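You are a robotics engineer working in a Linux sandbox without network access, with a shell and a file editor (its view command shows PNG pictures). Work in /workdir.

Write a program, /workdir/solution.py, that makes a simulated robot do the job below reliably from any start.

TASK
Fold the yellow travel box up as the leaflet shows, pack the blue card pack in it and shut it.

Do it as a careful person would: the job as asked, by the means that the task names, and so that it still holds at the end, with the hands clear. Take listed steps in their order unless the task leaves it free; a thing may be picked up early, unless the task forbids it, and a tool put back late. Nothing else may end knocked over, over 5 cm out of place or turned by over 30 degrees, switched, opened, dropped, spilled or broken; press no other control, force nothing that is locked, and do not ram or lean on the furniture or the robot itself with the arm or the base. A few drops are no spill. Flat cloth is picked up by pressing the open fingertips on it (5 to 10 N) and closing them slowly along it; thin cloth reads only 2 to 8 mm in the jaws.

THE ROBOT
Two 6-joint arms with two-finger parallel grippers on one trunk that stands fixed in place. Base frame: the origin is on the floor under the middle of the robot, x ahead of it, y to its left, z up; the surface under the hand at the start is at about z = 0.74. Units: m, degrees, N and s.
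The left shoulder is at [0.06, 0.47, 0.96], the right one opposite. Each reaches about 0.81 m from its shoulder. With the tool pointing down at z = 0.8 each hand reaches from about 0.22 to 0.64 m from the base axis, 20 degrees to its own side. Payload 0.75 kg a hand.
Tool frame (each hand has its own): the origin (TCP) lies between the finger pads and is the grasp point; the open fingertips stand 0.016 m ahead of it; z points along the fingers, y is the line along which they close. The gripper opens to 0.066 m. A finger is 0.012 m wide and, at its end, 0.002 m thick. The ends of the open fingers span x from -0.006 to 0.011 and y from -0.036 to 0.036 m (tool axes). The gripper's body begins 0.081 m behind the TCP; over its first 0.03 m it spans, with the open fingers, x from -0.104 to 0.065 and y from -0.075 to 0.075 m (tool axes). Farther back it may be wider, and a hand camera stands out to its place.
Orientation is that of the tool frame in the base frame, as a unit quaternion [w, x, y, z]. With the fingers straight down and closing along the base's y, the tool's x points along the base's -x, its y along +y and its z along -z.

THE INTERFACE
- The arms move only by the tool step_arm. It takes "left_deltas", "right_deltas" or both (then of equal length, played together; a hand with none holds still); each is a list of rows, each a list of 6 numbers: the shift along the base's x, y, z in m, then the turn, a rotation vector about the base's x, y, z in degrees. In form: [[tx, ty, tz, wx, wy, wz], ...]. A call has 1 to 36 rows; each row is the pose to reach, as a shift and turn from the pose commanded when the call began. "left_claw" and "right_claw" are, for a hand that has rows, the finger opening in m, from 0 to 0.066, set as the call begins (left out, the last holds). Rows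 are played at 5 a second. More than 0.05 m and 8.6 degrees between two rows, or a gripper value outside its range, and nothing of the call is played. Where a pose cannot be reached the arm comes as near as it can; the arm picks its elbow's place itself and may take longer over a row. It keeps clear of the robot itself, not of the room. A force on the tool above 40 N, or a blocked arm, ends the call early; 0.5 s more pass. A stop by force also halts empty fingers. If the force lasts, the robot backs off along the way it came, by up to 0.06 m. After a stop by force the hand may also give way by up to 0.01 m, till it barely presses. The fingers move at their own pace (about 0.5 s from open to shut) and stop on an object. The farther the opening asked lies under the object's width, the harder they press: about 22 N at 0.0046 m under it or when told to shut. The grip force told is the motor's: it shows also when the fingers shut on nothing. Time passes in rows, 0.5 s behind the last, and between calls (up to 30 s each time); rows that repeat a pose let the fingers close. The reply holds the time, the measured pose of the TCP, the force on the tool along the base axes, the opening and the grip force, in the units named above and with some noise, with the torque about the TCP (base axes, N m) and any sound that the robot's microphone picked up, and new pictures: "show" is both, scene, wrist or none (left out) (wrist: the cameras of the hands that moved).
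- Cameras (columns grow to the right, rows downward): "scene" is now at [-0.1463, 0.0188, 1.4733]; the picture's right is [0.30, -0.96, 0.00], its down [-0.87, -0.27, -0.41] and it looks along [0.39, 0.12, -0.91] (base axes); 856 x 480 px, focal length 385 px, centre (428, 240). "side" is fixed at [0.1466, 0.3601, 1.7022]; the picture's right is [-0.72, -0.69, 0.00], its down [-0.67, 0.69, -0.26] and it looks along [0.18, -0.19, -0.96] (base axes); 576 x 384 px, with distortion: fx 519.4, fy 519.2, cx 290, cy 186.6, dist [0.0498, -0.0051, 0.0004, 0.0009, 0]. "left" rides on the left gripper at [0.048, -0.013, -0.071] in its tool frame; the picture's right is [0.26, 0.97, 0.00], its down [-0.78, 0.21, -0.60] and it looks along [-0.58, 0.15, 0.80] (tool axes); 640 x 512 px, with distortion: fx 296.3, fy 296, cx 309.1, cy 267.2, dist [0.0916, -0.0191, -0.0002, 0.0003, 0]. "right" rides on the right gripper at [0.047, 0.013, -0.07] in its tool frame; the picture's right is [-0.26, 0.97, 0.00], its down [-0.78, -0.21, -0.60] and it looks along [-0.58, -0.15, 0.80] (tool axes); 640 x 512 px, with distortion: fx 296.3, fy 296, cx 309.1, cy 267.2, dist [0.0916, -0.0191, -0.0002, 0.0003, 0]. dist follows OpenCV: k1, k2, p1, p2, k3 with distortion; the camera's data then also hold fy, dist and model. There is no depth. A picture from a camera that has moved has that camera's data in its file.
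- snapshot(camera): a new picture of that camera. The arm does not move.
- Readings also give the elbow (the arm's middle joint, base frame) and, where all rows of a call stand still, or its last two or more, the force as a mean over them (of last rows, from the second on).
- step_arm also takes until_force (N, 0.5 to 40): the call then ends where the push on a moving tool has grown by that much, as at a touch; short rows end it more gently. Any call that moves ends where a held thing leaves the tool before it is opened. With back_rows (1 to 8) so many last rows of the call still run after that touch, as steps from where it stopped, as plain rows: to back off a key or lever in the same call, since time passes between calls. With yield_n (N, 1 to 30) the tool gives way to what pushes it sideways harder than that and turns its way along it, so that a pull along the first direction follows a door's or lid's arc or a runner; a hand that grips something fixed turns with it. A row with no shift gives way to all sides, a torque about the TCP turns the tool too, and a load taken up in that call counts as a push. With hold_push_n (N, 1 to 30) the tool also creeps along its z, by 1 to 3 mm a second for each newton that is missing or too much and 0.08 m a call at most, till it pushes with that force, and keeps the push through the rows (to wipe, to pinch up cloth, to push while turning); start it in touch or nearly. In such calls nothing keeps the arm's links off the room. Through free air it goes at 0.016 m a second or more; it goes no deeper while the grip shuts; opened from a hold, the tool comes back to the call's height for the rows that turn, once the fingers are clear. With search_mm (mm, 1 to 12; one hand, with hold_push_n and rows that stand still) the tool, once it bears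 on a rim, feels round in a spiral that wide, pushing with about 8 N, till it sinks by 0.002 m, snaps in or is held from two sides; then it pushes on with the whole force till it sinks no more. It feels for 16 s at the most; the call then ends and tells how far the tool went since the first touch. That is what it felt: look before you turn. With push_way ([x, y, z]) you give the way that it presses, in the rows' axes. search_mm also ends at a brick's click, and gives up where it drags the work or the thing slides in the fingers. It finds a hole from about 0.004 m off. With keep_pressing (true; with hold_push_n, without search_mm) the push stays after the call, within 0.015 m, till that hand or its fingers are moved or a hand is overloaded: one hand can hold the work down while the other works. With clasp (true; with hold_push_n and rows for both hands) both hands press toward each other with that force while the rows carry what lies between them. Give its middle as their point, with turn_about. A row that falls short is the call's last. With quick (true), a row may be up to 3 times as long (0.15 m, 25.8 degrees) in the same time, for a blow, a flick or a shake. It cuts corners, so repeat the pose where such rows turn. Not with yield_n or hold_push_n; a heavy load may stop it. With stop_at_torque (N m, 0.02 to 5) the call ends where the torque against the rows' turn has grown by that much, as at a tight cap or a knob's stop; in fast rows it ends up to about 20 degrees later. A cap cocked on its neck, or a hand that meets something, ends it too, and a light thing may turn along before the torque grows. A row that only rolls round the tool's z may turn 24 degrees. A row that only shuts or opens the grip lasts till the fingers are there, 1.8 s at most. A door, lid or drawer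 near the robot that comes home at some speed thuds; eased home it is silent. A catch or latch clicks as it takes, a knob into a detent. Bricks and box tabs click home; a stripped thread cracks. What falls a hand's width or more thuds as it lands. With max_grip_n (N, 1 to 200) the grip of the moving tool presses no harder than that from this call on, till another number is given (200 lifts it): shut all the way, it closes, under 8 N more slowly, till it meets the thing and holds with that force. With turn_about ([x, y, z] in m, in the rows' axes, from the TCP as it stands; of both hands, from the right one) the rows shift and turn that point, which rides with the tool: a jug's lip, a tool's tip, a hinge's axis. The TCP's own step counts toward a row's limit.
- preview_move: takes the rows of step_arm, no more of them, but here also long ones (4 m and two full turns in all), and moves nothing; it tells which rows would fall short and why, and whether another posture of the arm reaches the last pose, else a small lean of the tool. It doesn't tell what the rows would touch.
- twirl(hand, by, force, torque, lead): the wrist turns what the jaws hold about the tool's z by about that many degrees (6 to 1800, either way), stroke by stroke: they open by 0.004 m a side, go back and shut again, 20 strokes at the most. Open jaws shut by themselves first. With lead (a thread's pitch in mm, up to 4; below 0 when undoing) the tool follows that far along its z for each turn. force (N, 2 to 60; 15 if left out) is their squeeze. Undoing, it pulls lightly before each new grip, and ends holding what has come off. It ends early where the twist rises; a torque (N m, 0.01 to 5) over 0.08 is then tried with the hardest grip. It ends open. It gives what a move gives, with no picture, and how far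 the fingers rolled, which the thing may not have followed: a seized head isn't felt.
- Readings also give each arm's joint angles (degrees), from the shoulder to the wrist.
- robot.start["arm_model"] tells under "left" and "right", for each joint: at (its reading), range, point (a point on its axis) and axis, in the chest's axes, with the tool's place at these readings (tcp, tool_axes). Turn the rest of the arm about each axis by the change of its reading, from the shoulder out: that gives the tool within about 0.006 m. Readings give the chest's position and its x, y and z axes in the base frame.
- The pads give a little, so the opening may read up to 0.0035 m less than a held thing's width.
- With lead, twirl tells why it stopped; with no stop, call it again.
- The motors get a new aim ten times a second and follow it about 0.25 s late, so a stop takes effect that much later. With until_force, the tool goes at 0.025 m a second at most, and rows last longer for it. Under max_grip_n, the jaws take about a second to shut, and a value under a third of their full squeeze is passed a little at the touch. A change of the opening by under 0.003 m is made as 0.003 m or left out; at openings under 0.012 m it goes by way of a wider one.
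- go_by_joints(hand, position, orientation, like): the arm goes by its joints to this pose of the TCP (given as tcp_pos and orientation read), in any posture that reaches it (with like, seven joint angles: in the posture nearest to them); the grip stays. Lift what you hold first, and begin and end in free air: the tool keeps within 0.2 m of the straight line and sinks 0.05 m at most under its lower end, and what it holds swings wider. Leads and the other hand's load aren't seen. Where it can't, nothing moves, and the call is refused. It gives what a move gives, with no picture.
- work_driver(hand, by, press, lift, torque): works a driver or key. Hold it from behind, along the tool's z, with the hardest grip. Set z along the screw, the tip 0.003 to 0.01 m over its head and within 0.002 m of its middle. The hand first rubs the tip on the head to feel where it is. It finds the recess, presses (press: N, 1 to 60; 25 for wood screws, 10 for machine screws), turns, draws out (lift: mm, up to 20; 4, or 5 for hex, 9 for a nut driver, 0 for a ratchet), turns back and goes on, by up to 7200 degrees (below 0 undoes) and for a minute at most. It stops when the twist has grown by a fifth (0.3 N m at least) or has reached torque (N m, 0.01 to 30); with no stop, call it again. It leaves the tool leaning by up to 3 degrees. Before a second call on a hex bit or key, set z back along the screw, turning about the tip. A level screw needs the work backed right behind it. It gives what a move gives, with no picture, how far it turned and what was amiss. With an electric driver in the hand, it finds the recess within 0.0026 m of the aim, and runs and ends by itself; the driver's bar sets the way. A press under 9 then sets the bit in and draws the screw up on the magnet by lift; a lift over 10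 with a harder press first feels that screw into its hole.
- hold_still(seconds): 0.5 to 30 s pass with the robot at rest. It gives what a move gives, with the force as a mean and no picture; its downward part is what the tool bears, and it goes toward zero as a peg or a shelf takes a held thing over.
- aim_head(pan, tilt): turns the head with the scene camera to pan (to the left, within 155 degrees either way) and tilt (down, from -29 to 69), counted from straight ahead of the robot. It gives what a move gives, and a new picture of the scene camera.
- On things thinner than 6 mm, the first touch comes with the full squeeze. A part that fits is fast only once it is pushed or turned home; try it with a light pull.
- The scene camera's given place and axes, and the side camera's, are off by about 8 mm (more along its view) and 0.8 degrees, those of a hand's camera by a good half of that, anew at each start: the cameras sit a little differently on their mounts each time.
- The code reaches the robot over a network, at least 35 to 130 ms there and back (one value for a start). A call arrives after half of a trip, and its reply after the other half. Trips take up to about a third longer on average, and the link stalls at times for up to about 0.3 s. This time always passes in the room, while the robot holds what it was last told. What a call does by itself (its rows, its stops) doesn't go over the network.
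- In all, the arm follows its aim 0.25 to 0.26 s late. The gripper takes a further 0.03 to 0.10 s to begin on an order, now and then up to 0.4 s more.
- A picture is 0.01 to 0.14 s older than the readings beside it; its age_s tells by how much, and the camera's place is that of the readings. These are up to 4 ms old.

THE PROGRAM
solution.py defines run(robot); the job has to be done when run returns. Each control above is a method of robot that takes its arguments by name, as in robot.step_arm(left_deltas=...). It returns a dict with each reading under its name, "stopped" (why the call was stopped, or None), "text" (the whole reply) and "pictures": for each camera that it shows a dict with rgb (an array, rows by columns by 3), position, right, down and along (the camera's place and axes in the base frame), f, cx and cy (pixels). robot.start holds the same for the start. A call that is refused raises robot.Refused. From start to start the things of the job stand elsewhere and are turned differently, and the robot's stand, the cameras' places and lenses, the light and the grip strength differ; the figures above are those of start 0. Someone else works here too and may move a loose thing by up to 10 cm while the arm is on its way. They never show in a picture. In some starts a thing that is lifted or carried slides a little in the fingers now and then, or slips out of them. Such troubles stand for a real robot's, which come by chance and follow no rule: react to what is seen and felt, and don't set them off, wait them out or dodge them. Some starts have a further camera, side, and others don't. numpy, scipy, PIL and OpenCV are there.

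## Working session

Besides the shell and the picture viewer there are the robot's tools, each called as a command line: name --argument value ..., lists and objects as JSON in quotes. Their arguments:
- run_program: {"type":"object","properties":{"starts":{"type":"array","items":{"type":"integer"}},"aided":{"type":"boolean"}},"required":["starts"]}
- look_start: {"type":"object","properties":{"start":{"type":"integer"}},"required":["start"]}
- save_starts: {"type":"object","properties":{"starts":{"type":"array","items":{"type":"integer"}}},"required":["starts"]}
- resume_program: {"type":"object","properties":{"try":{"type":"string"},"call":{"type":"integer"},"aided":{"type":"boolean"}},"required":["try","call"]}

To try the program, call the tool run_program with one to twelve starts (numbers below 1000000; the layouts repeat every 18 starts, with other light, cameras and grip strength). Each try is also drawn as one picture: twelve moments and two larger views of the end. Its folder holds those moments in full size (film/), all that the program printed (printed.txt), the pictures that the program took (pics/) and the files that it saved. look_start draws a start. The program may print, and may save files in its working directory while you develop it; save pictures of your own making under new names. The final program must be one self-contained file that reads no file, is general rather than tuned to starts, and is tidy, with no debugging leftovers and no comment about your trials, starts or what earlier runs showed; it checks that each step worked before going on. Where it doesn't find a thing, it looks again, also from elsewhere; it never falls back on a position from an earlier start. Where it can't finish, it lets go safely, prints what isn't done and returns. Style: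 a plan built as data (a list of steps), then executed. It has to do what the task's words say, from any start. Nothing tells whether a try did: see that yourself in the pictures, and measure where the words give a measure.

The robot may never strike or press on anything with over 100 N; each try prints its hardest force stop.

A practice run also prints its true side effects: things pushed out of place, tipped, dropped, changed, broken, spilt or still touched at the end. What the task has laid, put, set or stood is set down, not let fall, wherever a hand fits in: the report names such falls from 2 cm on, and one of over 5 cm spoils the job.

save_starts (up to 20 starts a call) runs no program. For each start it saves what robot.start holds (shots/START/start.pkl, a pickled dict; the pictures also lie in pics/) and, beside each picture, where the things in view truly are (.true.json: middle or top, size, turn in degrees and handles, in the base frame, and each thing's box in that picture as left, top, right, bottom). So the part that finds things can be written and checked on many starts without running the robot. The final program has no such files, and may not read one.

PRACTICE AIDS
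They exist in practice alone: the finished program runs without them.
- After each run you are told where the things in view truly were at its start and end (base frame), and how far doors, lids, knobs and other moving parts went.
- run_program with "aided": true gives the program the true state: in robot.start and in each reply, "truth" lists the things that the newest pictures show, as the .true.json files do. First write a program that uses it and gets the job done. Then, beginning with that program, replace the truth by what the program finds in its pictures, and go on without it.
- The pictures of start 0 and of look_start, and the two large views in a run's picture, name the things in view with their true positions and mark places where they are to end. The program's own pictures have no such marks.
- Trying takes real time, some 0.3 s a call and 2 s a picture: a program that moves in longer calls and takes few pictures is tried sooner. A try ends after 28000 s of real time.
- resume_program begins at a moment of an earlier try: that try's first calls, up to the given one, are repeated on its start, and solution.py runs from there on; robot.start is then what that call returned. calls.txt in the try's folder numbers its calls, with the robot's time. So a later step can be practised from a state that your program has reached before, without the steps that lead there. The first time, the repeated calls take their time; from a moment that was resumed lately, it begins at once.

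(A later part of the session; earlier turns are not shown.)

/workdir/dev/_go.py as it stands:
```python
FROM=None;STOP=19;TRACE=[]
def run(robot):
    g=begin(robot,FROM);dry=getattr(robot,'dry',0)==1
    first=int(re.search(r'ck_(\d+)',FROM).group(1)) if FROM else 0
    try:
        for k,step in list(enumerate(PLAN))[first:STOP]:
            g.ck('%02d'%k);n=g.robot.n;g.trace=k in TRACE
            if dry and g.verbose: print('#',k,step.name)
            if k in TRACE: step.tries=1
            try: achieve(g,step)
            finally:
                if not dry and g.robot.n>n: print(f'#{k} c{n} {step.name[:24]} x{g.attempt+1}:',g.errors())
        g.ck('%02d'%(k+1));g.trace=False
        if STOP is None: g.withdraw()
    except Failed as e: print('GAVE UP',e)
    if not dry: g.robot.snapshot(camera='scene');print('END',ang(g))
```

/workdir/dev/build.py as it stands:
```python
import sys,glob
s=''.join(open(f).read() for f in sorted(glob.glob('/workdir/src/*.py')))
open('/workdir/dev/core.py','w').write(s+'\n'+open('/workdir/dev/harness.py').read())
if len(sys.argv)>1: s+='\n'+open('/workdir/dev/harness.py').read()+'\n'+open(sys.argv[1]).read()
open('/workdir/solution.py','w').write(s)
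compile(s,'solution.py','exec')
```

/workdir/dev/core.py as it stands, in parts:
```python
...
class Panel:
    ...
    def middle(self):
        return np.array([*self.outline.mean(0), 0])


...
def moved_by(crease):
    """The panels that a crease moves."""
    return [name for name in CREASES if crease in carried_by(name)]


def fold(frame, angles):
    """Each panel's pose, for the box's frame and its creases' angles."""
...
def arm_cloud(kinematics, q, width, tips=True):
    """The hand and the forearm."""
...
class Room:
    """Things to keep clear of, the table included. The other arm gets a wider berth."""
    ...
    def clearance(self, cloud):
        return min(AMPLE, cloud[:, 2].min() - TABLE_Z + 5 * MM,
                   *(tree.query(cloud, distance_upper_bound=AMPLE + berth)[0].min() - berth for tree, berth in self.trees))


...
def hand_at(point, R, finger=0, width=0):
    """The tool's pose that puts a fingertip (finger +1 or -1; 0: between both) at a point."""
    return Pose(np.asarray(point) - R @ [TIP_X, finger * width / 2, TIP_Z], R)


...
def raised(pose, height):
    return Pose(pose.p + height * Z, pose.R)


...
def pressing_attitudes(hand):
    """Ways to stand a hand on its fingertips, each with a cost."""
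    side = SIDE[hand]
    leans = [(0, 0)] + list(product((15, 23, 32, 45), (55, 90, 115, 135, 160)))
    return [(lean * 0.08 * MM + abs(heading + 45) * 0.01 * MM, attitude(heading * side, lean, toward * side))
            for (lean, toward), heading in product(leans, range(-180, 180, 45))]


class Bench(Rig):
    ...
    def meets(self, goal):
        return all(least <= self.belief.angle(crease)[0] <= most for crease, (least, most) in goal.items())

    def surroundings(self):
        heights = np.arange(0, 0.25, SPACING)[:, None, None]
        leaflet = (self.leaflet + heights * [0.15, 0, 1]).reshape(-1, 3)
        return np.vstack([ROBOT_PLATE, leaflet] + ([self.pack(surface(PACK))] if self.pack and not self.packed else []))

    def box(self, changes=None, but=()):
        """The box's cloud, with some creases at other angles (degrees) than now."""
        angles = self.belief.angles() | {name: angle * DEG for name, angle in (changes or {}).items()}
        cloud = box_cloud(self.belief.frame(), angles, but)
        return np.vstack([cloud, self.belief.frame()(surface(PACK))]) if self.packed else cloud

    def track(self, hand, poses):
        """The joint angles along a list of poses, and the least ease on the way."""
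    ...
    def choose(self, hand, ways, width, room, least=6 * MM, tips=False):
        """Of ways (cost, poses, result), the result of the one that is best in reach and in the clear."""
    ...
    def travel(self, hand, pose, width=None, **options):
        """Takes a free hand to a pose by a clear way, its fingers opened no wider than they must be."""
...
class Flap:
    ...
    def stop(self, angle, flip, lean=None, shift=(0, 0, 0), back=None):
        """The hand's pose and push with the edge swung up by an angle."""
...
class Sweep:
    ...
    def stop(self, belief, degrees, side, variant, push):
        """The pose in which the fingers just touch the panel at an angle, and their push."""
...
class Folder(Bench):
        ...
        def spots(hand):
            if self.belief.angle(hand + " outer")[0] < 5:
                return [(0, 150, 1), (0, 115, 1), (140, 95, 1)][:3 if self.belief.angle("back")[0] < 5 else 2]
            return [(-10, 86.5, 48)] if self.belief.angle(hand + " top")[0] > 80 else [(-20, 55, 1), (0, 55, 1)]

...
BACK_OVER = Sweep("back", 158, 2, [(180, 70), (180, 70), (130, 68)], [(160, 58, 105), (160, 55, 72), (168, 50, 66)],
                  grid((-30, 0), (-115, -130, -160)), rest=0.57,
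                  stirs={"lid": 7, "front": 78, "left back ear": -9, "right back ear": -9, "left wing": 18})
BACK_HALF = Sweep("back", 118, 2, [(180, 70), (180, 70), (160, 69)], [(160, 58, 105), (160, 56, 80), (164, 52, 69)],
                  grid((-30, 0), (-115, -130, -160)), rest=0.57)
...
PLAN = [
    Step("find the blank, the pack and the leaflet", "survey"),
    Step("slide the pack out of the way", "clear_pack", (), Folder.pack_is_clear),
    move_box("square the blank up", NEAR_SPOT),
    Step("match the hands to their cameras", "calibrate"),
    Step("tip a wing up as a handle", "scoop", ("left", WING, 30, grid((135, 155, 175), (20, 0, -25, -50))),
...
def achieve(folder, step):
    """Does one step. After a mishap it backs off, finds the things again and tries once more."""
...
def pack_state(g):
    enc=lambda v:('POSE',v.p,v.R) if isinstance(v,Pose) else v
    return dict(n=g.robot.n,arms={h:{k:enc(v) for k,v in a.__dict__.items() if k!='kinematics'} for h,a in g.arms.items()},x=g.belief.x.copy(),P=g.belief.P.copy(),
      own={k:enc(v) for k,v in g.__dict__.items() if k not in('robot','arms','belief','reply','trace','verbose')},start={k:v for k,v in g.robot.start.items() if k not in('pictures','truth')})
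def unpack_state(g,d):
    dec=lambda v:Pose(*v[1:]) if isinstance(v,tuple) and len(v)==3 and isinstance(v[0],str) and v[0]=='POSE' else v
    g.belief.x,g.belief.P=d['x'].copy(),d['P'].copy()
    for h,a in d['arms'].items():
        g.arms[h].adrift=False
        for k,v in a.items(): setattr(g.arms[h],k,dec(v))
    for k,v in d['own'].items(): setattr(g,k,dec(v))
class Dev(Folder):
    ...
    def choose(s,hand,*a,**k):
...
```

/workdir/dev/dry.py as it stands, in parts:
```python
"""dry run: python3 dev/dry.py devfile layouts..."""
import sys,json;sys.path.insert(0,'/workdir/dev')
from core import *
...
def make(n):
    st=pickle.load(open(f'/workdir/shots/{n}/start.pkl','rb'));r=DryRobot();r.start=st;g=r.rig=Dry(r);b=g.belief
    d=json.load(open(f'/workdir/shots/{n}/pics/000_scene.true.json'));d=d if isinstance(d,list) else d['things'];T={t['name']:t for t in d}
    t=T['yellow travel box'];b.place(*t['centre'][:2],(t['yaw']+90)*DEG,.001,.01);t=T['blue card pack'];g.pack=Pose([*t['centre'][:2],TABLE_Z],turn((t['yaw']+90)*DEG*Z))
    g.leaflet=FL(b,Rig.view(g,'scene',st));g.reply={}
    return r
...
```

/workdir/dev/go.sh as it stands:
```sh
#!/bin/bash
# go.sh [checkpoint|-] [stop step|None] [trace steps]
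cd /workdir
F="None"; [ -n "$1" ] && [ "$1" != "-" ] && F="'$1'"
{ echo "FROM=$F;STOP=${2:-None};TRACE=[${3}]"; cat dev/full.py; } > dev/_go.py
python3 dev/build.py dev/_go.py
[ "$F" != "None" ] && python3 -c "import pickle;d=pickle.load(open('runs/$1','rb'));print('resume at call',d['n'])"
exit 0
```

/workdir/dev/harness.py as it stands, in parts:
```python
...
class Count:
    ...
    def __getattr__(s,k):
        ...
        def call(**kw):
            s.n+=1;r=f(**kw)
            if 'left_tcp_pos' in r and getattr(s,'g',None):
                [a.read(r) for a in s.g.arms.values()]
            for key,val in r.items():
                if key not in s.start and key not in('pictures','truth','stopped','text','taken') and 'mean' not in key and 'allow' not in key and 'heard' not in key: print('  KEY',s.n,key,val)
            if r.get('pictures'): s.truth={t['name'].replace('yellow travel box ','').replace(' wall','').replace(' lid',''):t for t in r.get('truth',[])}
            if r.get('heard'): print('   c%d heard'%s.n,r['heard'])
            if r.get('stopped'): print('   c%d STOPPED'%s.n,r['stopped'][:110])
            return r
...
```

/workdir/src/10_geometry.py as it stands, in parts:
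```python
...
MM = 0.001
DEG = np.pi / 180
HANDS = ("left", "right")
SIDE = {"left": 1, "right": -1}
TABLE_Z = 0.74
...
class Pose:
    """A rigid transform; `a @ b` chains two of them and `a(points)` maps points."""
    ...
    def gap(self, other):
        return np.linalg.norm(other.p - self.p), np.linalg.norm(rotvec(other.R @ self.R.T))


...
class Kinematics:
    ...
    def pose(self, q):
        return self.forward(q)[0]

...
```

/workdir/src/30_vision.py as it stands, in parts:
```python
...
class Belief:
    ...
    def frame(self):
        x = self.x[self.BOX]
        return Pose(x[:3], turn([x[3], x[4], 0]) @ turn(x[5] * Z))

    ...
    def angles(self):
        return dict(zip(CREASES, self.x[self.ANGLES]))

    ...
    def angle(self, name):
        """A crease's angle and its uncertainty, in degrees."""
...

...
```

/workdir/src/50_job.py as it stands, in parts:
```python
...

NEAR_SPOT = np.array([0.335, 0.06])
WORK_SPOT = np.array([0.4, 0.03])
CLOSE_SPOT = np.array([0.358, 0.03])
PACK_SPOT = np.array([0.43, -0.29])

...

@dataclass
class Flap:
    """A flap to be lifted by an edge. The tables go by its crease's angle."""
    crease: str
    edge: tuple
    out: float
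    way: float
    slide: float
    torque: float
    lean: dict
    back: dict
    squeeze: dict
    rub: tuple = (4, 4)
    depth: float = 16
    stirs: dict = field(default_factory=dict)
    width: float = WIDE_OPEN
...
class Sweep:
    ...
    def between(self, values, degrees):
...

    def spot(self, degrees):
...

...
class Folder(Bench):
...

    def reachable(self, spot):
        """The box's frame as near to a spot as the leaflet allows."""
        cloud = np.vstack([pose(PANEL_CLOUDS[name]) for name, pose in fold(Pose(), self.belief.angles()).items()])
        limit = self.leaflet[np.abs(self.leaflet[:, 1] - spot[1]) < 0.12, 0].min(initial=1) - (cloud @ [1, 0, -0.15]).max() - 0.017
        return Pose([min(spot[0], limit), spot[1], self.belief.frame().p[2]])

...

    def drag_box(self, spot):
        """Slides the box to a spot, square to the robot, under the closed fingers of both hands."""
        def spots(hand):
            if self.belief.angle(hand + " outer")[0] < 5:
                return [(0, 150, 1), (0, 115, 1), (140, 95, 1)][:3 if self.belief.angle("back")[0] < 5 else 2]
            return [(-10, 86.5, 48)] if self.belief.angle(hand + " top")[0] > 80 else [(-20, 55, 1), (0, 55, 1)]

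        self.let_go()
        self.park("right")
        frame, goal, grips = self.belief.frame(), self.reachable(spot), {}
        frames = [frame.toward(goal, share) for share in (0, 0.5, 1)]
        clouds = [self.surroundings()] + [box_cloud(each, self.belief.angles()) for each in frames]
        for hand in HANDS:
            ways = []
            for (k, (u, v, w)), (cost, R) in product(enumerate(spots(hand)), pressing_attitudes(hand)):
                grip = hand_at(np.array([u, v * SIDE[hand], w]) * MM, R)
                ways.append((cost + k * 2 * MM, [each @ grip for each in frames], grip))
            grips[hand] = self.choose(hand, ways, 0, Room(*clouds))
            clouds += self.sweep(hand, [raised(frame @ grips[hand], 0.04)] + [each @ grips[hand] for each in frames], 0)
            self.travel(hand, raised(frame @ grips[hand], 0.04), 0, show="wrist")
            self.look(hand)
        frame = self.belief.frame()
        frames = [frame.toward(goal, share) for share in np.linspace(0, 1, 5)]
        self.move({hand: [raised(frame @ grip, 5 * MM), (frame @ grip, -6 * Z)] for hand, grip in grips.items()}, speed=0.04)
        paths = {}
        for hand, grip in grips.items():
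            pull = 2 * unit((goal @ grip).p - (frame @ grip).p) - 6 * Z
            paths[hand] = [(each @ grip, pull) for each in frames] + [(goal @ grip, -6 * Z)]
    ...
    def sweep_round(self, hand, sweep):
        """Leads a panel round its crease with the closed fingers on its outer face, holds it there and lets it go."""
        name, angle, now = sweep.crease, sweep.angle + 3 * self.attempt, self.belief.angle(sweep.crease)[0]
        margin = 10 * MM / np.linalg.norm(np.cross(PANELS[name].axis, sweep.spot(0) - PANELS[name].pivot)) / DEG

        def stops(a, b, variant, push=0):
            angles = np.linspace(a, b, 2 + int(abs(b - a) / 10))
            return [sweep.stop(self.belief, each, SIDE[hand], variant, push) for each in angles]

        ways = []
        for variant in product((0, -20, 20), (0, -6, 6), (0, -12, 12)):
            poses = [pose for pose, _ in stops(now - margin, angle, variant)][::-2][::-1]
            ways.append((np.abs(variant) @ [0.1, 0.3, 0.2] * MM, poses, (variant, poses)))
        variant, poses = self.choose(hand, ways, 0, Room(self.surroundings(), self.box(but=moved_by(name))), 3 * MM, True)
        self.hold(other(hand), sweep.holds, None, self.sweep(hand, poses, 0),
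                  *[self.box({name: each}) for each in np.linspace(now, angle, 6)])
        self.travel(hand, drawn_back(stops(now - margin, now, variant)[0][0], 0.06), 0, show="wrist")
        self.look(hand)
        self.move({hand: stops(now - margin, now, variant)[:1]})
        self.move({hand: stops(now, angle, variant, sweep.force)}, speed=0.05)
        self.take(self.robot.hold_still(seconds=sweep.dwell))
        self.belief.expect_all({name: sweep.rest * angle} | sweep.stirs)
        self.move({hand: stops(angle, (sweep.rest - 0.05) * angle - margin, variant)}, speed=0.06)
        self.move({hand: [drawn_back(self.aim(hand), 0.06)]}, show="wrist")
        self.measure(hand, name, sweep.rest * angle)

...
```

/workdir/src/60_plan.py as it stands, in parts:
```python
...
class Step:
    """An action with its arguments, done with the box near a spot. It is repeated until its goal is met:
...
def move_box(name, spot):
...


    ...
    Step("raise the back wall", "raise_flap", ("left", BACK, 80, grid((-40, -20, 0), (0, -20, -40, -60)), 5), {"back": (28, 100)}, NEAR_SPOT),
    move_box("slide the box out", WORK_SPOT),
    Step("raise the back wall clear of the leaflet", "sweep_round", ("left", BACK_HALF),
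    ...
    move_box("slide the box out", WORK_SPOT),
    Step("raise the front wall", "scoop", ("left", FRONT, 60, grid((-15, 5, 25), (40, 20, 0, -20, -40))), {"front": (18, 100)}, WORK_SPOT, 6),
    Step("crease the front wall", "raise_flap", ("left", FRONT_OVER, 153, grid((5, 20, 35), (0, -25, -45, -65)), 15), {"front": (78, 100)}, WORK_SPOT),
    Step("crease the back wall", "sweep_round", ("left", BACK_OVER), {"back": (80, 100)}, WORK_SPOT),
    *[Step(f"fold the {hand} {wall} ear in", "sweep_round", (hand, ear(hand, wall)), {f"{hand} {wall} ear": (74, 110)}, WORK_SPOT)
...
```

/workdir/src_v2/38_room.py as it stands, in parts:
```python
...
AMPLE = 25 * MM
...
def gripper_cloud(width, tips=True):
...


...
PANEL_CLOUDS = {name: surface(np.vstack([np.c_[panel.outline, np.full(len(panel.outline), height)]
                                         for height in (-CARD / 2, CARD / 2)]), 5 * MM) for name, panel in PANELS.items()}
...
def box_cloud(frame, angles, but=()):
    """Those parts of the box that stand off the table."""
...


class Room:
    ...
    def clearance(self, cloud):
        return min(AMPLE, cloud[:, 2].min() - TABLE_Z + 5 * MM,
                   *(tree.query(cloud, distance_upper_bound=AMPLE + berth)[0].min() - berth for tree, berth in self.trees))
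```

```bash
cd /workdir && cat > dev/upto.py <<'EOF'
import sys;sys.path.insert(0,'/workdir/dev')
from dry import *
def upto(n,k,fresh=False):
    g=make(n).rig;fn=f'/tmp/dry_{n}_{k}.pkl'
    if fresh or not os.path.exists(fn):
        for step in PLAN[:k]: achieve(g,step)
        pickle.dump(pack_state(g),open(fn,'wb'))
    unpack_state(g,pickle.load(open(fn,'rb')));return g
EOF
cat > /tmp/t.py <<'EOF'
import sys;sys.path.insert(0,'/workdir/dev')
from upto import *
for n,k,sw in ((0,7,BACK_HALF),(5,11,BACK_OVER),(7,11,BACK_OVER)):
    g=upto(n,k);now=g.belief.angle('back')[0];print(n,g.belief.frame().p,now,g.leaflet[:,0].min())
    room=Room(g.surroundings(),g.box(but=moved_by('back')))
    for u in (180,150,130):
      for variant in ((0,0,0),(0,0,12),(0,0,24),(0,0,36),(20,0,24),(-20,0,24)):
        s=replace(sw,spots=[(u,70)]+sw.spots[1:])
        poses=[s.stop(g.belief,a,1,variant,0)[0] for a in np.linspace(now-7,sw.angle,6)]
        route,ease=g.track('left',poses)
        print(u,variant,[round(1e3*room.clearance(arm_cloud(g.arms['left'].kinematics,q,0,True))) for q in route],round(ease/DEG))
EOF
python3 /tmp/t.py 2>&1 | grep -v WARN
```

```text
0 [0.34 0.03 0.74] 41.800000000000004 0.5440000000000006
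180 (0, 0, 0) [1, 2, 21, 25, 25, 25] 18
180 (0, 0, 12) [2, 2, 25, 25, 25, 25] 22
180 (0, 0, 24) [3, 11, 25, 25, 25, 25] 23
180 (0, 0, 36) [6, 24, 25, 25, 25, 25] 17
180 (20, 0, 24) [1, 8, 25, 25, 25, 25] 23
180 (-20, 0, 24) [3, 11, 25, 25, 25, 25] 23
150 (0, 0, 0) [1, 2, 21, 25, 25, 25] 18
150 (0, 0, 12) [2, 1, 25, 25, 25, 25] 22
150 (0, 0, 24) [12, 14, 25, 25, 25, 25] 24
150 (0, 0, 36) [-1, 25, 25, 25, 25, 25] 18
150 (20, 0, 24) [7, 11, 25, 25, 25, 25] 24
150 (-20, 0, 24) [-3, 13, 25, 25, 25, 25] 24
130 (0, 0, 0) [2, 0, 21, 25, 25, 25] 19
130 (0, 0, 12) [3, 2, 25, 25, 25, 25] 22
130 (0, 0, 24) [7, 15, 25, 25, 25, 25] 24
130 (0, 0, 36) [-6, 25, 25, 25, 25, 25] 18
130 (20, 0, 24) [4, 12, 25, 25, 25, 25] 24
130 (-20, 0, 24) [-8, 15, 25, 25, 25, 25] 24
5 [0.4  0.03 0.74] 67.25999999999999 0.5320000000000006
180 (0, 0, 0) [1, 20, 25, 25, 25, 25] 17
180 (0, 0, 12) [2, 25, 25, 25, 25, 25] 21
180 (0, 0, 24) [3, 25, 25, 25, 25, 25] 25
180 (0, 0, 36) [7, 25, 25, 25, 25, 21] 20
180 (20, 0, 24) [2, 25, 25, 25, 25, 23] 23
180 (-20, 0, 24) [5, 25, 25, 25, 25, 25] 26
150 (0, 0, 0) [1, 20, 25, 25, 25, 25] 16
150 (0, 0, 12) [1, 25, 25, 25, 25, 25] 21
150 (0, 0, 24) [2, 25, 25, 25, 25, 25] 25
150 (0, 0, 36) [8, 25, 25, 25, 25, 21] 20
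150 (20, 0, 24) [3, 25, 25, 25, 25, 23] 23
150 (-20, 0, 24) [7, 25, 25, 25, 25, 25] 26
130 (0, 0, 0) [1, 20, 25, 25, 25, 25] 16
130 (0, 0, 12) [1, 25, 25, 25, 25, 25] 21
130 (0, 0, 24) [3, 25, 25, 25, 25, 25] 25
130 (0, 0, 36) [11, 25, 25, 25, 25, 21] 20
130 (20, 0, 24) [5, 25, 25, 25, 25, 23] 23
130 (-20, 0, 24) [8, 25, 25, 25, 25, 25] 26
7 [0.4  0.03 0.74] 41.800000000000004 0.5920000000000006
180 (0, 0, 0) [1, 2, 25, 25, 25, 25] 9
180 (0, 0, 12) [1, 3, 25, 25, 25, 25] 15
180 (0, 0, 24) [1, 14, 25, 25, 25, 25] 18
180 (0, 0, 36) [6, 25, 25, 25, 25, 21] 14
180 (20, 0, 24) [2, 12, 25, 25, 25, 23] 18
180 (-20, 0, 24) [2, 13, 25, 25, 25, 25] 18
150 (0, 0, 0) [1, 1, 25, 25, 25, 25] 10
150 (0, 0, 12) [1, 5, 25, 25, 25, 25] 15
150 (0, 0, 24) [7, 16, 25, 25, 25, 25] 19
150 (0, 0, 36) [-4, 25, 25, 25, 25, 21] 15
150 (20, 0, 24) [5, 15, 25, 25, 25, 23] 18
150 (-20, 0, 24) [-6, 16, 25, 25, 25, 25] 18
130 (0, 0, 0) [2, 2, 25, 25, 25, 25] 11
130 (0, 0, 12) [2, 7, 25, 25, 25, 25] 16
130 (0, 0, 24) [3, 18, 25, 25, 25, 25] 19
130 (0, 0, 36) [-10, 25, 25, 25, 25, 21] 15
130 (20, 0, 24) [0, 16, 25, 25, 25, 23] 18
130 (-20, 0, 24) [-12, 17, 25, 25, 25, 25] 18
```

```bash
cd /workdir && cat > /tmp/e.py <<'EOF'
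import sys;sys.path.insert(0,'/workdir/dev');from sub import *
f='src/50_job.py'
between(f,"NEAR_SPOT = np","PACK_SPOT = ",'''@dataclass
class Spot:
    """A place for the box, unless the leaflet is so near that it would leave less than a gap, or less room from the box's middle."""
    x: float
    y: float
    gap: float = 0.017
    room: float = 0


NEAR_SPOT = Spot(0.335, 0.06)
BACK_SPOT = Spot(0.4, 0.03, gap=0.05)
FRONT_SPOT = Spot(0.4, 0.03)
WALL_SPOT = Spot(0.4, 0.03, room=0.168)
CLOSE_SPOT = Spot(0.358, 0.03)
''')
between(f,"    def reachable(self","    def drag_box",'''    def limit(self, spot):
        """How far out the leaflet lets the box's middle lie."""
        cloud = np.vstack([pose(PANEL_CLOUDS[name]) for name, pose in fold(Pose(), self.belief.angles()).items()])
        foot = self.leaflet[np.abs(self.leaflet[:, 1] - spot.y) < 0.15, 0].min(initial=1)
        return foot - max(spot.room, (cloud @ [1, 0, -0.15]).max() + spot.gap)

    def frame_at(self, spot):
        return Pose([min(spot.x, self.limit(spot)), spot.y, self.belief.frame().p[2]])

    def lies_at(self, spot, slack=1.0):
        shift, turned = self.belief.frame().gap(self.frame_at(spot))
        return shift < slack * 15 * MM and turned < slack * 5 * DEG and self.belief.frame().p[0] < self.limit(spot) + 9 * MM

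''')
sub(f,"self.reachable(spot), {}","self.frame_at(spot), {}")
between(f,"        clouds = [self.surroundings()] + [box_cloud","            self.travel(hand, raised(frame @ grips[hand], 0.04)",'''        room = Room(self.surroundings(), *[box_cloud(each, self.belief.angles()) for each in frames])
        for hand in HANDS:
            ways, beside = [], Room(np.ones((1, 3)), arm=[frame(grip(gripper_cloud(0))) for grip in grips.values()])
            for (k, (u, v, w)), (cost, R) in product(enumerate(spots(hand)), pressing_attitudes(hand)):
                grip = hand_at(np.array([u, v * SIDE[hand], w]) * MM, R)
                if beside.clearance(frame(grip(gripper_cloud(0, False)))) > 15 * MM:
                    ways.append((cost + k * 2 * MM, [each @ grip for each in frames], grip))
            grips[hand] = self.choose(hand, ways, 0, room, tips=True)
''')
sub(f,"Room(np.ones((1, 3)), arm=[frame(grip","Room(arm=[frame(grip")
sub(f,"self.choose(hand, ways, 0, room, tips=True)","self.choose(hand, ways, 0, room)")
f='src/38_room.py'
sub(f,"return min(AMPLE, cloud[:, 2].min() - TABLE_Z + 5 * MM,","return min(AMPLE, cloud[:, 2].min() - TABLE_Z + 5 * MM,")
f='src/60_plan.py'
between(f,'''    move_box("slide the box out", WORK_SPOT),''','''    Step("raise the front wall"''','''    move_box("slide the box out", BACK_SPOT),
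    Step("raise the back wall clear of the leaflet", "sweep_round", ("left", BACK_HALF),
         lambda folder: folder.limit(BACK_SPOT) > 0.39 or folder.meets({"back": (60, 100)}), BACK_SPOT),
    move_box("slide the box farther out", FRONT_SPOT),
''')
sub(f,'(18, 100)}, WORK_SPOT','(18, 100)}, FRONT_SPOT')
sub(f,'(78, 100)}, WORK_SPOT','(78, 100)}, FRONT_SPOT')
sub(f,'(80, 100)}, WORK_SPOT','(80, 100)}, BACK_SPOT')
sub(f,'WORK_SPOT','WALL_SPOT',99)
EOF
python3 /tmp/e.py && dev/go.sh - None && cp dev/_go.py /tmp/goall.py && (timeout 560 python3 -u dev/dry.py /tmp/goall.py 0 2 > /tmp/d0.txt 2>&1 & timeout 560 python3 -u dev/dry.py /tmp/goall.py 5 7 > /tmp/d1.txt 2>&1; wait; cat /tmp/d0.txt /tmp/d1.txt)
```

```text
== layout 0
   WARN call 42 plate right 12
   WARN call 43 plate right 12
   WARN call 50 plate right 12
Trying to crease the back wall: the left hand has no room to work.
   FAILED  ['run', 'achieve', 'recover']
   calls 106 robot time 288 cpu 35
== layout 2
   calls 359 robot time 997 cpu 239
== layout 5
   WARN call 42 plate right 11
   WARN call 43 plate right 11
   WARN call 50 plate right 11
   WARN call 125 plate left 6
   WARN call 126 plate left 6
   WARN call 140 plate right 4
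   WARN call 141 plate right 5
   calls 379 robot time 1069 cpu 227
== layout 7
   calls 374 robot time 1044 cpu 223
```

```bash
cd /workdir && cat > /tmp/e.py <<'EOF'
import sys;sys.path.insert(0,'/workdir/dev');from sub import *
f='src/50_job.py'
sub(f,"product((0, -20, 20), (0, -6, 6), (0, -12, 12))","product((0, -20, 20), (0, -6, 6), (0, -12, 12, 24))")
sub(f,"gap=0.05)","gap=0.055)")
EOF
python3 /tmp/e.py && dev/go.sh - 12 && timeout 560 python3 -u dev/dry.py dev/_go.py 0 | grep -v WARN; dev/go.sh - None
```

```text
== layout 0
Trying to crease the back wall: the left hand has no room to work.
   FAILED  ['run', 'achieve', 'recover']
   calls 106 robot time 289 cpu 35
```

run_program --starts '[5,2]' --aided true

```text
start 5: the program ran to its end; ended at 263 s after 121 calls; force stops 2, the hardest at 40 N; side effects: none; picture: runs/066_start5/film.png
truly, at the start (base frame, m): yellow travel box middle [0.252, 0.172, 0.741], turned -124.0 degrees; blue card pack middle [0.324, -0.128, 0.752], turned -71.0 degrees; yellow travel box inside top [0.255, 0.17, 0.742], turned -124.0 degrees; yellow travel box left inner wall middle [0.346, 0.309, 0.741], turned to 0.0 degrees (shut 90.0, open 0.0); yellow travel box left wall top middle [0.331, 0.288, 0.741], turned to 0.0 degrees (shut 90.0, open 0.0); yellow travel box left outer wall middle [0.317, 0.267, 0.741], turned to -0.0 degrees (shut 90.0, open 0.0); yellow travel box left back ear middle [0.38, 0.221, 0.741], turned to 0.0 degrees (shut 90.0, open 0.0); yellow travel box left front ear middle [0.252, 0.309, 0.741], turned to -0.0 degrees (shut 90.0, open 0.0); yellow travel box left lid wing middle [0.441, 0.164, 0.741], turned to 0.0 degrees (shut 90.0, open 0.0); yellow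 travel box right lid wing middle [0.328, -0.001, 0.741], turned to 0.0 degrees (shut 90.0, open 0.0); yellow travel box back wall middle [0.318, 0.127, 0.741], turned to -0.0 degrees (shut 90.0, open 0.0); yellow travel box front wall middle [0.187, 0.217, 0.741], turned to 0.0 degrees (shut 90.0, open 0.0); yellow travel box right back ear middle [0.253, 0.035, 0.741], turned to 0.0 degrees (shut 90.0, open 0.0); yellow travel box tuck flap middle [0.444, 0.04, 0.741], turned to -0.0 degrees (shut 90.0, open 0.0); yellow travel box lid middle [0.382, 0.083, 0.741], turned to -0.0 degrees (shut 90.0, open 0.0); yellow travel box right wall top middle [0.173, 0.056, 0.741], turned to 0.0 degrees (shut 90.0, open 0.0)
truly, at the end (base frame, m): yellow travel box middle [0.27, 0.057, 0.741], turned -93.0 degrees; blue card pack middle [0.425, -0.285, 0.752], turned -72.0 degrees; yellow travel box inside top [0.274, 0.057, 0.742], turned -93.0 degrees; yellow travel box left wall top middle [0.277, 0.197, 0.741], turned to -0.1 degrees (shut 90.0, open 0.0); yellow travel box left inner wall middle [0.278, 0.222, 0.741], turned to 0.1 degrees (shut 90.0, open 0.0); yellow travel box right wall top middle [0.263, -0.083, 0.741], turned to 0.0 degrees (shut 90.0, open 0.0); yellow travel box right inner wall middle [0.262, -0.109, 0.741], turned to 0.0 degrees (shut 90.0, open 0.0); yellow travel box left outer wall middle [0.275, 0.171, 0.741], turned to 0.2 degrees (shut 90.0, open 0.0); yellow travel box right outer wall middle [0.264, -0.057, 0.741], turned to 0.1 degrees (shut 90.0, open 0.0); yellow travel box left back ear middle [0.349, 0.166, 0.755], turned to 0.3 degrees (shut 90.0, open 0.0); yellow travel box right back ear middle [0.338, -0.059, 0.754],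 turned to 0.2 degrees (shut 90.0, open 0.0); yellow travel box left front ear middle [0.197, 0.173, 0.741], turned to 0.0 degrees (shut 90.0, open 0.0); yellow travel box right front ear middle [0.187, -0.052, 0.741], turned to 0.2 degrees (shut 90.0, open 0.0); yellow travel box left lid wing middle [0.41, 0.149, 0.809], turned to 16.5 degrees (shut 90.0, open 0.0); yellow travel box right lid wing middle [0.403, -0.049, 0.805], turned to 0.4 degrees (shut 90.0, open 0.0); yellow travel box back wall middle [0.345, 0.053, 0.755], turned to 37.6 degrees (shut 90.0, open 0.0)
truly, parts that move: yellow travel box left inner wall turns from 90 (shut) to 0 (open) degrees: 0 at the start, 0 to 0.6 on the way, 0.1 at the end; yellow travel box left wall top turns from 90 (shut) to 0 (open) degrees: 0 at the start, -0.5 to 0 on the way, -0.1 at the end; yellow travel box left outer wall turns from 90 (shut) to 0 (open) degrees: -0 at the start, -0.1 to 0.3 on the way, 0.2 at the end; yellow travel box left back ear turns from 90 (shut) to 0 (open) degrees: 0 at the start, 0 to 0.3 on the way, 0.3 at the end; yellow travel box left front ear turns from 90 (shut) to 0 (open) degrees: -0 at the start, -0 to -0 on the way, 0 at the end; yellow travel box left lid wing turns from 90 (shut) to 0 (open) degrees: 0 at the start, 0 to 35.8 on the way, 16.5 at the end; yellow travel box right lid wing turns from 90 (shut) to 0 (open) degrees: 0 at the start, 0 to 0.4 on the way, 0.4 at the end; yellow travel box back wall turns from 90 (shut) to 0 (open) degrees: -0 at the start, -0.1 to 77 on the way, 37.6 at the end
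ed its limit at 40 N (the readings are from after the stop); the commanded pose is now the measured one.
  KEY 76 stops so far 2, the hardest at 40 N
  KEY 77 stops so far 2, the hardest at 40 N
  KEY 78 stops so far 2, the hardest at 40 N
  KEY 79 stops so far 2, the hardest at 40 N
  KEY 80 stops so far 2, the hardest at 40 N
  KEY 81 stops so far 2, the hardest at 40 N
  KEY 82 stops so far 2, the hardest at 40 N
  KEY 83 stops so far 2, the hardest at 40 N
  KEY 84 stops so far 2, the hardest at 40 N
  KEY 85 stops so far 2, the hardest at 40 N
   c87 back: exp -0 got -0 true 0 (calls 1 left lead 95)
  KEY 89 stops so far 2, the hardest at 40 N
  KEY 90 stops so far 2, the hardest at 40 N
  KEY 91 stops so far 2, the hardest at 40 N
  KEY 92 stops so far 2, the hardest at 40 N
  KEY 93 stops so far 2, the hardest at 40 N
  KEY 94 stops so far 2, the hardest at 40 N
  KEY 95 stops so far 2, the hardest at 40 N
  KEY 96 stops so far 2, the hardest at 40 N
  KEY 97 stops so far 2, the hardest at 40 N
  KEY 98 stops so far 2, the hardest at 40 N
  KEY 99 stops so far 2, the hardest at 40 N
   c99 back: exp 42 got 39 true 38 (calls 0 left lead 190)
#5 c50 raise the back wall x3: box 270 57 -3 back=38 lw=17
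  KEY 100 stops so far 2, the hardest at 40 N
  KEY 101 stops so far 2, the hardest at 40 N
  KEY 102 stops so far 2, the hardest at 40 N
  KEY 103 stops so far 2, the hardest at 40 N
   c103 fit left 24 0.34 LOST
Trying to slide the box out: the box is not where it was.
  KEY 104 stops so far 2, the hardest at 40 N
  KEY 107 stops so far 2, the hardest at 40 N
   c107 fit left 27 0.39 
  KEY 108 stops so far 2, the hardest at 40 N
   c108 fit right 41 0.36 LOST
Trying to slide the box out: the box is not where it was.
  KEY 109 stops so far 2, the hardest at 40 N
  KEY 110 stops so far 2, the hardest at 40 N
  KEY 113 stops so far 2, the hardest at 40 N
   c113 fit left 29 0.41 
  KEY 114 stops so far 2, the hardest at 40 N
   c114 fit right 35 0.31 LOST
Trying to slide the box out: the box is not where it was.
  KEY 115 stops so far 2, the hardest at 40 N
  KEY 116 stops so far 2, the hardest at 40 N
  KEY 119 stops so far 2, the hardest at 40 N
   c119 fit left 28 0.40 
  KEY 120 stops so far 2, the hardest at 40 N
   c120 fit right 41 0.35 LOST
Trying to slide the box out: the box is not where it was.
#6 c99 slide the box out x4: box 270 57 -3 back=38 lw=16
GAVE UP the robot could not slide the box out
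END box [0.27, 0.057, 0.741] -3 t0 back=38 lw=16

start 2: the program ran to its end; ended at 372 s after 136 calls; force stops 1, the hardest at 40 N; side effects: none; picture: runs/066_start2/film.png
truly, at the start (base frame, m): yellow travel box middle [0.379, 0.239, 0.741], turned -58.0 degrees; blue card pack middle [0.422, -0.052, 0.752], turned -74.0 degrees; yellow travel box inside top [0.382, 0.241, 0.742], turned -58.0 degrees; yellow travel box left lid wing middle [0.462, 0.409, 0.741], turned to 0.0 degrees (shut 90.0, open 0.0); yellow travel box left back ear middle [0.385, 0.376, 0.741], turned to 0.0 degrees (shut 90.0, open 0.0); yellow travel box lid middle [0.513, 0.323, 0.741], turned to -0.0 degrees (shut 90.0, open 0.0); yellow travel box back wall middle [0.446, 0.281, 0.741], turned to -0.0 degrees (shut 90.0, open 0.0); yellow travel box right front ear middle [0.372, 0.102, 0.741], turned to -0.0 degrees (shut 90.0, open 0.0); yellow travel box left outer wall middle [0.318, 0.336, 0.741], turned to -0.0 degrees (shut 90.0, open 0.0); yellow travel box left wall top middle [0.304, 0.358, 0.741], turned to 0.0 degrees (shut 90.0, open 0.0); yellow travel box tuck flap middle [0.577, 0.362, 0.741], turned to -0.0 degrees (shut 90.0, open 0.0); yellow travel box left inner wall middle [0.291, 0.38, 0.741], turned to 0.0 degrees (shut 90.0, open 0.0); yellow travel box front wall middle [0.312, 0.197, 0.741], turned to 0.0 degrees (shut 90.0, open 0.0); yellow travel box right wall top middle [0.453, 0.12, 0.741], turned to 0.0 degrees (shut 90.0, open 0.0); yellow travel box right inner wall middle [0.466, 0.099, 0.741], turned to 0.0 degrees (shut 90.0, open 0.0); yellow travel box right outer wall middle [0.439, 0.142, 0.741], turned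 to 0.0 degrees (shut 90.0, open 0.0)
truly, at the end (base frame, m): yellow travel box middle [0.314, -0.001, 0.741], turned -54.0 degrees; blue card pack middle [0.432, -0.284, 0.752], turned -75.0 degrees; yellow travel box inside top [0.318, 0.001, 0.742], turned -54.0 degrees; yellow travel box left wall top middle [0.232, 0.112, 0.741], turned to 0.3 degrees (shut 90.0, open 0.0); yellow travel box left inner wall middle [0.217, 0.133, 0.741], turned to 0.4 degrees (shut 90.0, open 0.0); yellow travel box left outer wall middle [0.247, 0.092, 0.741], turned to -0.0 degrees (shut 90.0, open 0.0); yellow travel box left front ear middle [0.201, 0.056, 0.763], turned to -0.8 degrees (shut 90.0, open 0.0); yellow travel box left back ear middle [0.306, 0.131, 0.758], turned to 0.2 degrees (shut 90.0, open 0.0); yellow travel box left lid wing middle [0.354, 0.149, 0.824], turned to 18.8 degrees (shut 90.0, open 0.0); yellow travel box front wall middle [0.267, -0.036, 0.764], turned to 83.3 degrees (shut 90.0, open 0.0); yellow travel box back wall middle [0.372, 0.041, 0.759], turned to 48.6 degrees (shut 90.0, open 0.0); yellow travel box lid middle [0.414, 0.071, 0.818], turned to 0.9 degrees (shut 90.0, open 0.0); yellow travel box tuck flap middle [0.454, 0.099, 0.875], turned to 0.1 degrees (shut 90.0, open 0.0); yellow travel box right outer wall middle [0.381, -0.094, 0.741], turned to 0.3 degrees (shut 90.0, open 0.0); yellow travel box right front ear middle [0.333, -0.127, 0.763], turned to -0.6 degrees (shut 90.0, open 0.0); yellow travel box right back ear middle [0.438, -0.051, 0.757], turned to -1.4 degrees (shut 90.0, open 0.0)
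truly, parts that move: yellow travel box left lid wing turns from 90 (shut) to 0 (open) degrees: 0 at the start, 0 to 40.1 on the way, 18.8 at the end; yellow travel box left back ear turns from 90 (shut) to 0 (open) degrees: 0 at the start, 0 to 0.2 on the way, 0.2 at the end; yellow travel box lid turns from 90 (shut) to 0 (open) degrees: -0 at the start, -0.6 to 9.2 on the way, 0.9 at the end; yellow travel box back wall turns from 90 (shut) to 0 (open) degrees: -0 at the start, -0.1 to 107.3 on the way, 48.6 at the end; yellow travel box right front ear turns from 90 (shut) to 0 (open) degrees: -0 at the start, -7.4 to -0 on the way, -0.6 at the end; yellow travel box left outer wall turns from 90 (shut) to 0 (open) degrees: -0 at the start, -0.5 to 0.7 on the way, -0 at the end; yellow travel box left wall top turns from 90 (shut) to 0 (open) degrees: 0 at the start, -0.4 to 0.4 on the way, 0.3 at the end; yellow travel box tuck flap turns from 90 (shut) to 0 (open) degrees: -0 at the start, -0 to 0.2 on the way, 0.1 at the end
14 square the blank up x1: box 340 67 2
#3 c22 match the hands to their x1: box 340 67 2
   c42 fit left 49 0.53 
   c46 left wing: exp 18 got 17 true 18 (calls 0 left lead 35)
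#4 c30 tip a wing up as a handl x1: box 341 67 1 lw=18
   c57 back: exp 42 got 41 true 39 (calls 0 left lead 221)
#5 c46 raise the back wall x1: box 340 62 -1 back=39 lw=19
   c61 fit left 28 0.42 
   c62 fit right 62 0.45 
#6 c57 slide the box out x1: box 393 36 -1 back=36(41!) lw=19
   c82 fit left 84 0.44 
   c82 front: exp 31 got -2 true 0 (calls 0 left lead 24)
   c95 front: exp 31 got 32 true 33 (calls 0 left lead 61)
#9 c65 raise the front wall x2: box 406 34 -7 front=33 back=35
   c107 front: exp 86 got 84 true 84 (calls 0 left lead 36)
#10 c95 crease the front wall x1: box 425 37 -17 front=84 back=36 lfe=-1(-5!)
   c115 fit left 76 0.47 
  KEY 121 stops so far 1, the hardest at 40 N
  KEY 121 stopped in row 23 (right hand) the force on the tool passed its limit at 40 N (the readings are from after the stop); the commanded pose is now the measured one
   c121 STOPPED stopped in row 23 (right hand): the force on the tool passed its limit at 40 N (the readings are from after th
Trying to crease the back wall: a move was cut short: stopped in row 23 (right hand): the force on the tool passed its limit at 40 N (the readings are from after the stop); the commanded pose is now the measured one.
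  KEY 122 stops so far 1, the hardest at 40 N
  KEY 123 stops so far 1, the hardest at 40 N
  KEY 124 stops so far 1, the hardest at 40 N
  KEY 125 stops so far 1, the hardest at 40 N
  KEY 126 stops so far 1, the hardest at 40 N
  KEY 127 stops so far 1, the hardest at 40 N
  KEY 128 stops so far 1, the hardest at 40 N
  KEY 129 stops so far 1, the hardest at 40 N
   c130 fit scene 101 0.17 LOST
  KEY 131 stops so far 1, the hardest at 40 N
   c132 back: exp 35 got 47 true -99 (calls 1 scene lead 48)
Trying to crease the back wall: the left hand has no room to work.
   c133 back: exp 48 got 50 true -99 (calls 1 scene lead 49)
Trying to crease the back wall: the left hand has no room to work.
   c134 back: exp 50 got 50 true -99 (calls 1 scene lead 50)
  KEY 135 stops so far 1, the hardest at 40 N
   c135 fit left 16 0.31 LOST
Trying to crease the back wall: the box is not where it was.
#11 c107 crease the back wall x4: box 314 -1 36 front=83 back=49 lw=19
GAVE UP the robot could not crease the back wall
END box [0.314, -0.001, 0.741] 36 t0 back=49 front=83 lfe=-1 lw=19 lid=1 rbe=-1 rfe=-1
```

```bash
cd /workdir && sed -i "s/and 'heard' not in key: print/and 'heard' not in key and 'stop' not in key: print/" dev/harness.py; grep -v KEY runs/066_start5/printed.txt | cut -c1-180 | head -24; sed -n '52,80p' runs/066_start5/calls.txt | cut -c1-150
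```

```text
   c3 pack scene False [ 321. -123.] [0.324, -0.128, 0.752]
#0 c0 find the blank, the pack x1: box 252 172 -34
   c14 pack right False [ 429. -289.] [0.425, -0.285, 0.752]
#1 c9 slide the pack out of th x1: box 252 172 -34
   c17 fit left 28 0.38 LOST
Trying to square the blank up: the box is not where it was.
   c21 fit left 30 0.42 
   c26 fit left 40 0.47 
   c26 fit right 36 0.43 
#2 c14 square the blank up x2: box 271 70 -2
   c30 fit left 81 0.55 
#3 c26 match the hands to their x1: box 271 70 -2
   c50 left wing: exp 18 got 16 true 16 (calls 0 left lead 30)
#4 c34 tip a wing up as a handl x1: box 272 69 -3 lw=16
   c55 fit left 70 0.54 
   c56 STOPPED stopped in row 9 (left hand): the force on the tool passed its limit at 40 N (the readings are from after the 
Trying to raise the back wall: a move was cut short: stopped in row 9 (left hand): the force on the tool passed its limit at 40 N (the readings are from after the stop); the comman
   c68 back: exp -0 got -0 true -0 (calls 1 left lead 99)
   c75 STOPPED stopped in row 9 (left hand): the force on the tool passed its limit at 40 N (the readings are from after the 
Trying to raise the back wall: a move was cut short: stopped in row 9 (left hand): the force on the tool passed its limit at 40 N (the readings are from after the stop); the comman
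   c87 back: exp -0 got -0 true 0 (calls 1 left lead 95)
   c99 back: exp 42 got 39 true 38 (calls 0 left lead 190)
#5 c50 raise the back wall x3: box 270 57 -3 back=38 lw=17
   c103 fit left 24 0.34 LOST
52 125.8 s step_arm
53 127.5 s step_arm
54 128.9 s step_arm
55 130.1 s step_arm
56 132.9 s step_arm
57 134.2 s step_arm
58 136.1 s step_arm
59 137.3 s step_arm
60 139.3 s step_arm
61 141.9 s step_arm
62 142.7 s go_by_joints
63 143.8 s step_arm
64 148.7 s step_arm
65 149.5 s go_by_joints
66 150.6 s step_arm
67 150.7 s snapshot
68 151.0 s snapshot
69 151.5 s snapshot
70 155.9 s step_arm
71 160.7 s step_arm
72 162.5 s step_arm
73 163.9 s step_arm
74 166.5 s step_arm
75 169.2 s step_arm
76 170.3 s step_arm
77 172.3 s step_arm
78 173.4 s step_arm
79 175.4 s step_arm
80 178.1 s step_arm
```

View /workdir/runs/066_start2/film.png

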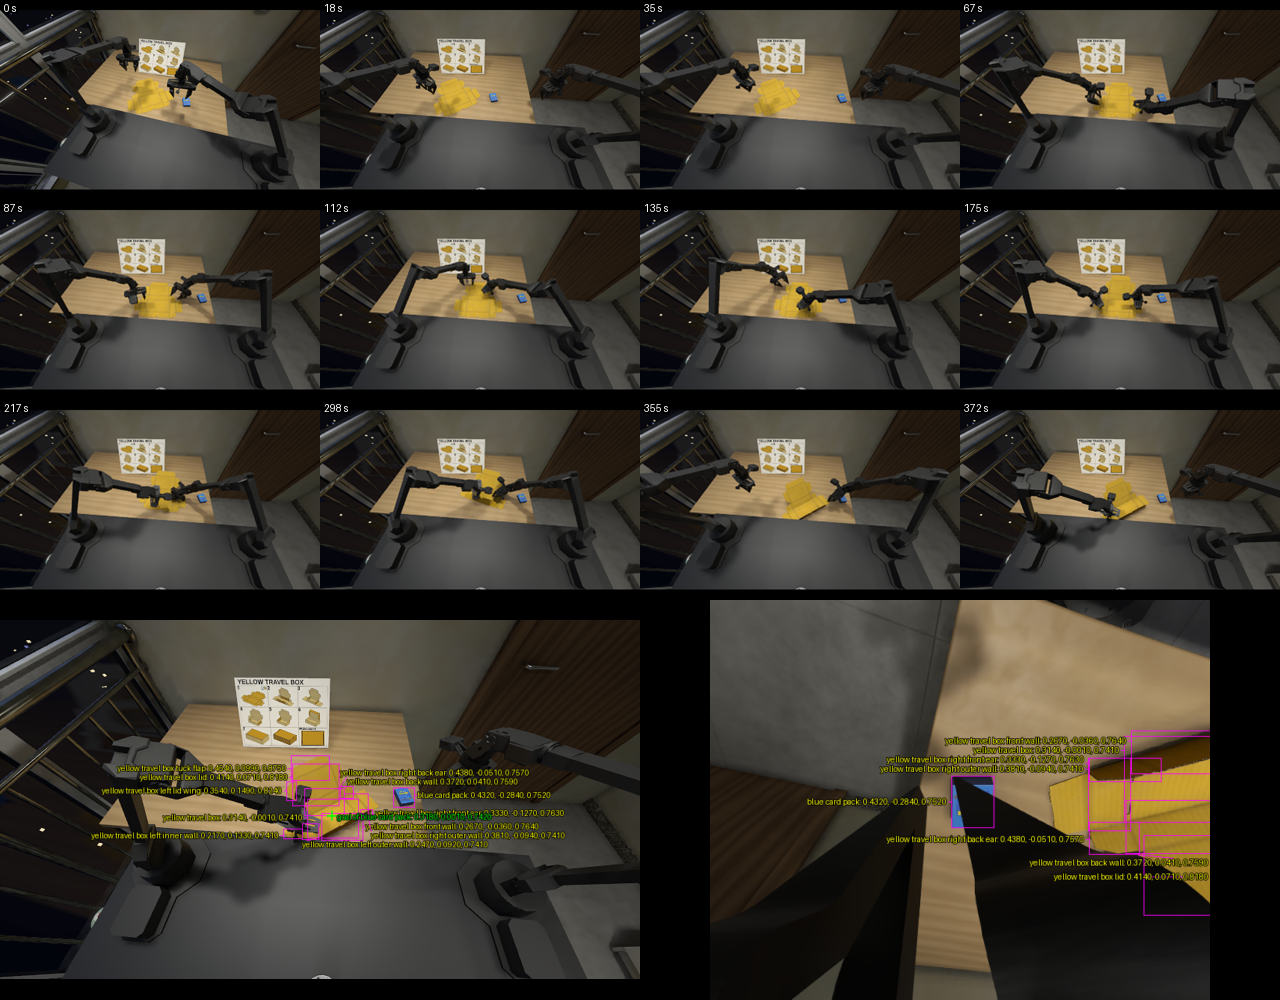

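```bash
cd /workdir && cat dev/vw.py | head -30; sed -n '107,126p' runs/066_start2/calls.txt | tr '\n' ';'; ls runs/066_start2/views | tr '\n' ' '; python3 dev/build.py dev/_go.py; F=1 python3 dev/vw.py /tmp/a.png 3 066_start5:103 066_start5:108 066_start5:17 066_start2:115 066_start2:117 066_start2:119
```

```text
"""vw.py out.png cols viewfiles... : belief overlay (as before the fit; F=1 after)"""
import sys;sys.path.insert(0,'/workdir/dev')
from core import *
ims=[]
for fn in sys.argv[3:]:
    fn=glob.glob('/workdir/runs/'+fn.replace(':','/views/')+'*')[0]
    g,v=load_view(fn)
    if os.environ.get('T'): g.truths()
    if os.environ.get('F'): g.fit_box(v)
    im=overlay(g.belief,v) if not os.environ.get('RAW') else (255*(v.rgb/255.)**.7).astype(np.uint8)
    if v.camera=='scene':
        c=v.project(v.stated,g.belief.frame()([0.02,0,.05])).astype(int);x0=np.clip(c[0]-120,0,im.shape[1]-240);y0=np.clip(c[1]-96,0,im.shape[0]-192);im=cv2.resize(im[y0:y0+192,x0:x0+240],(640,512),interpolation=cv2.INTER_CUBIC)
    else: im=im[::-1,::-1].copy()
    s=float(os.environ.get('S',1));im=cv2.resize(im,None,fx=s,fy=s,interpolation=cv2.INTER_AREA)
    cv2.putText(im,fn.split('/')[3][4:]+' '+os.path.basename(fn)[:-4],(5,16),0,.5,(255,255,255),1);ims.append(im)
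    print(os.path.basename(fn),g.errors(),'seen',getattr(g,'seen',None))
sheet(ims,sys.argv[1],int(sys.argv[2]))
107 300.6 s step_arm;108 303.5 s step_arm;109 306.4 s step_arm;110 308.8 s step_arm;111 312.4 s step_arm;112 315.1 s step_arm;113 317.4 s step_arm;114 320.1 s step_arm;115 321.8 s step_arm;116 326.5 s step_arm;117 328.4 s step_arm;118 329.8 s step_arm;119 336.4 s step_arm;120 338.3 s step_arm;121 343.3 s step_arm;122 344.7 s step_arm;123 346.6 s step_arm;124 352.7 s step_arm;125 353.5 s go_by_joints;126 354.6 s step_arm;003_scene.pkl 004_left.pkl 006_right.pkl 008_scene.pkl 009_scene.pkl 010_right.pkl 014_right.pkl 017_left.pkl 019_right.pkl 022_left.pkl 022_right.pkl 024_left.pkl 025_left.pkl 026_left.pkl 028_right.pkl 029_right.pkl 030_right.pkl 032_right.pkl 035_left.pkl 042_left.pkl 046_left.pkl 048_right.pkl 051_left.pkl 057_left.pkl 061_left.pkl 062_right.pkl 065_left.pkl 065_right.pkl 066_right.pkl 070_left.pkl 077_left.pkl 082_left.pkl 083_left.pkl 090_left.pkl 095_left.pkl 097_right.pkl 100_left.pkl 107_left.pkl 111_left.pkl 112_right.pkl 115_left.pkl 115_right.pkl 116_right.pkl 119_left.pkl 130_scene.pkl 131_scene.pkl 132_left.pkl 132_scene.pkl 133_left.pkl 133_scene.pkl 134_left.pkl 134_scene.pkl 135_left.pkl    c0 fit left 24 0.34 LOST
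103_left.pkl box 270 57 -3 back=38 lw=16 seen (np.int64(24), np.float64(0.3380281690140845))
   c0 fit right 41 0.36 LOST
108_right.pkl box 270 57 -3 back=38 lw=16 seen (np.int64(41), np.float64(0.3565217391304348))Traceback (most recent call last):
  File "/workdir/dev/vw.py", line 6, in <module>
    fn=glob.glob('/workdir/runs/'+fn.replace(':','/views/')+'*')[0]
       ~~~~~~~~~~~~~~~~~~~~~~~~~~~~~~~~~~~~~~~~~~~~~~~~~~~~~~~~~^^^
IndexError: list index out of range
```

```bash
cd /workdir && S=.7 python3 dev/vw.py /tmp/a.png 3 066_start5:103 066_start5:108 066_start5:017 066_start2:115_left 066_start2:116 066_start2:119
```

```text
103_left.pkl box 270 57 -3 back=38 lw=16 seen (np.int64(115), np.float64(0.7516339869281046))
108_right.pkl box 270 57 -3 back=38 lw=16 seen (np.int64(27), np.float64(0.38571428571428573))
017_left.pkl box 252 172 -34 seen (np.int64(201), np.float64(0.8481012658227848))
115_left.pkl box 406 34 -3 front=84 lfe=-1 lw=18 seen (np.int64(108), np.float64(0.6390532544378699))
116_right.pkl box 406 34 -3 front=84 lw=18 seen (np.int64(228), np.float64(0.8539325842696629))
119_left.pkl box 407 37 -3 front=84 back=35 lw=18 seen (np.int64(116), np.float64(0.5829145728643216))
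```

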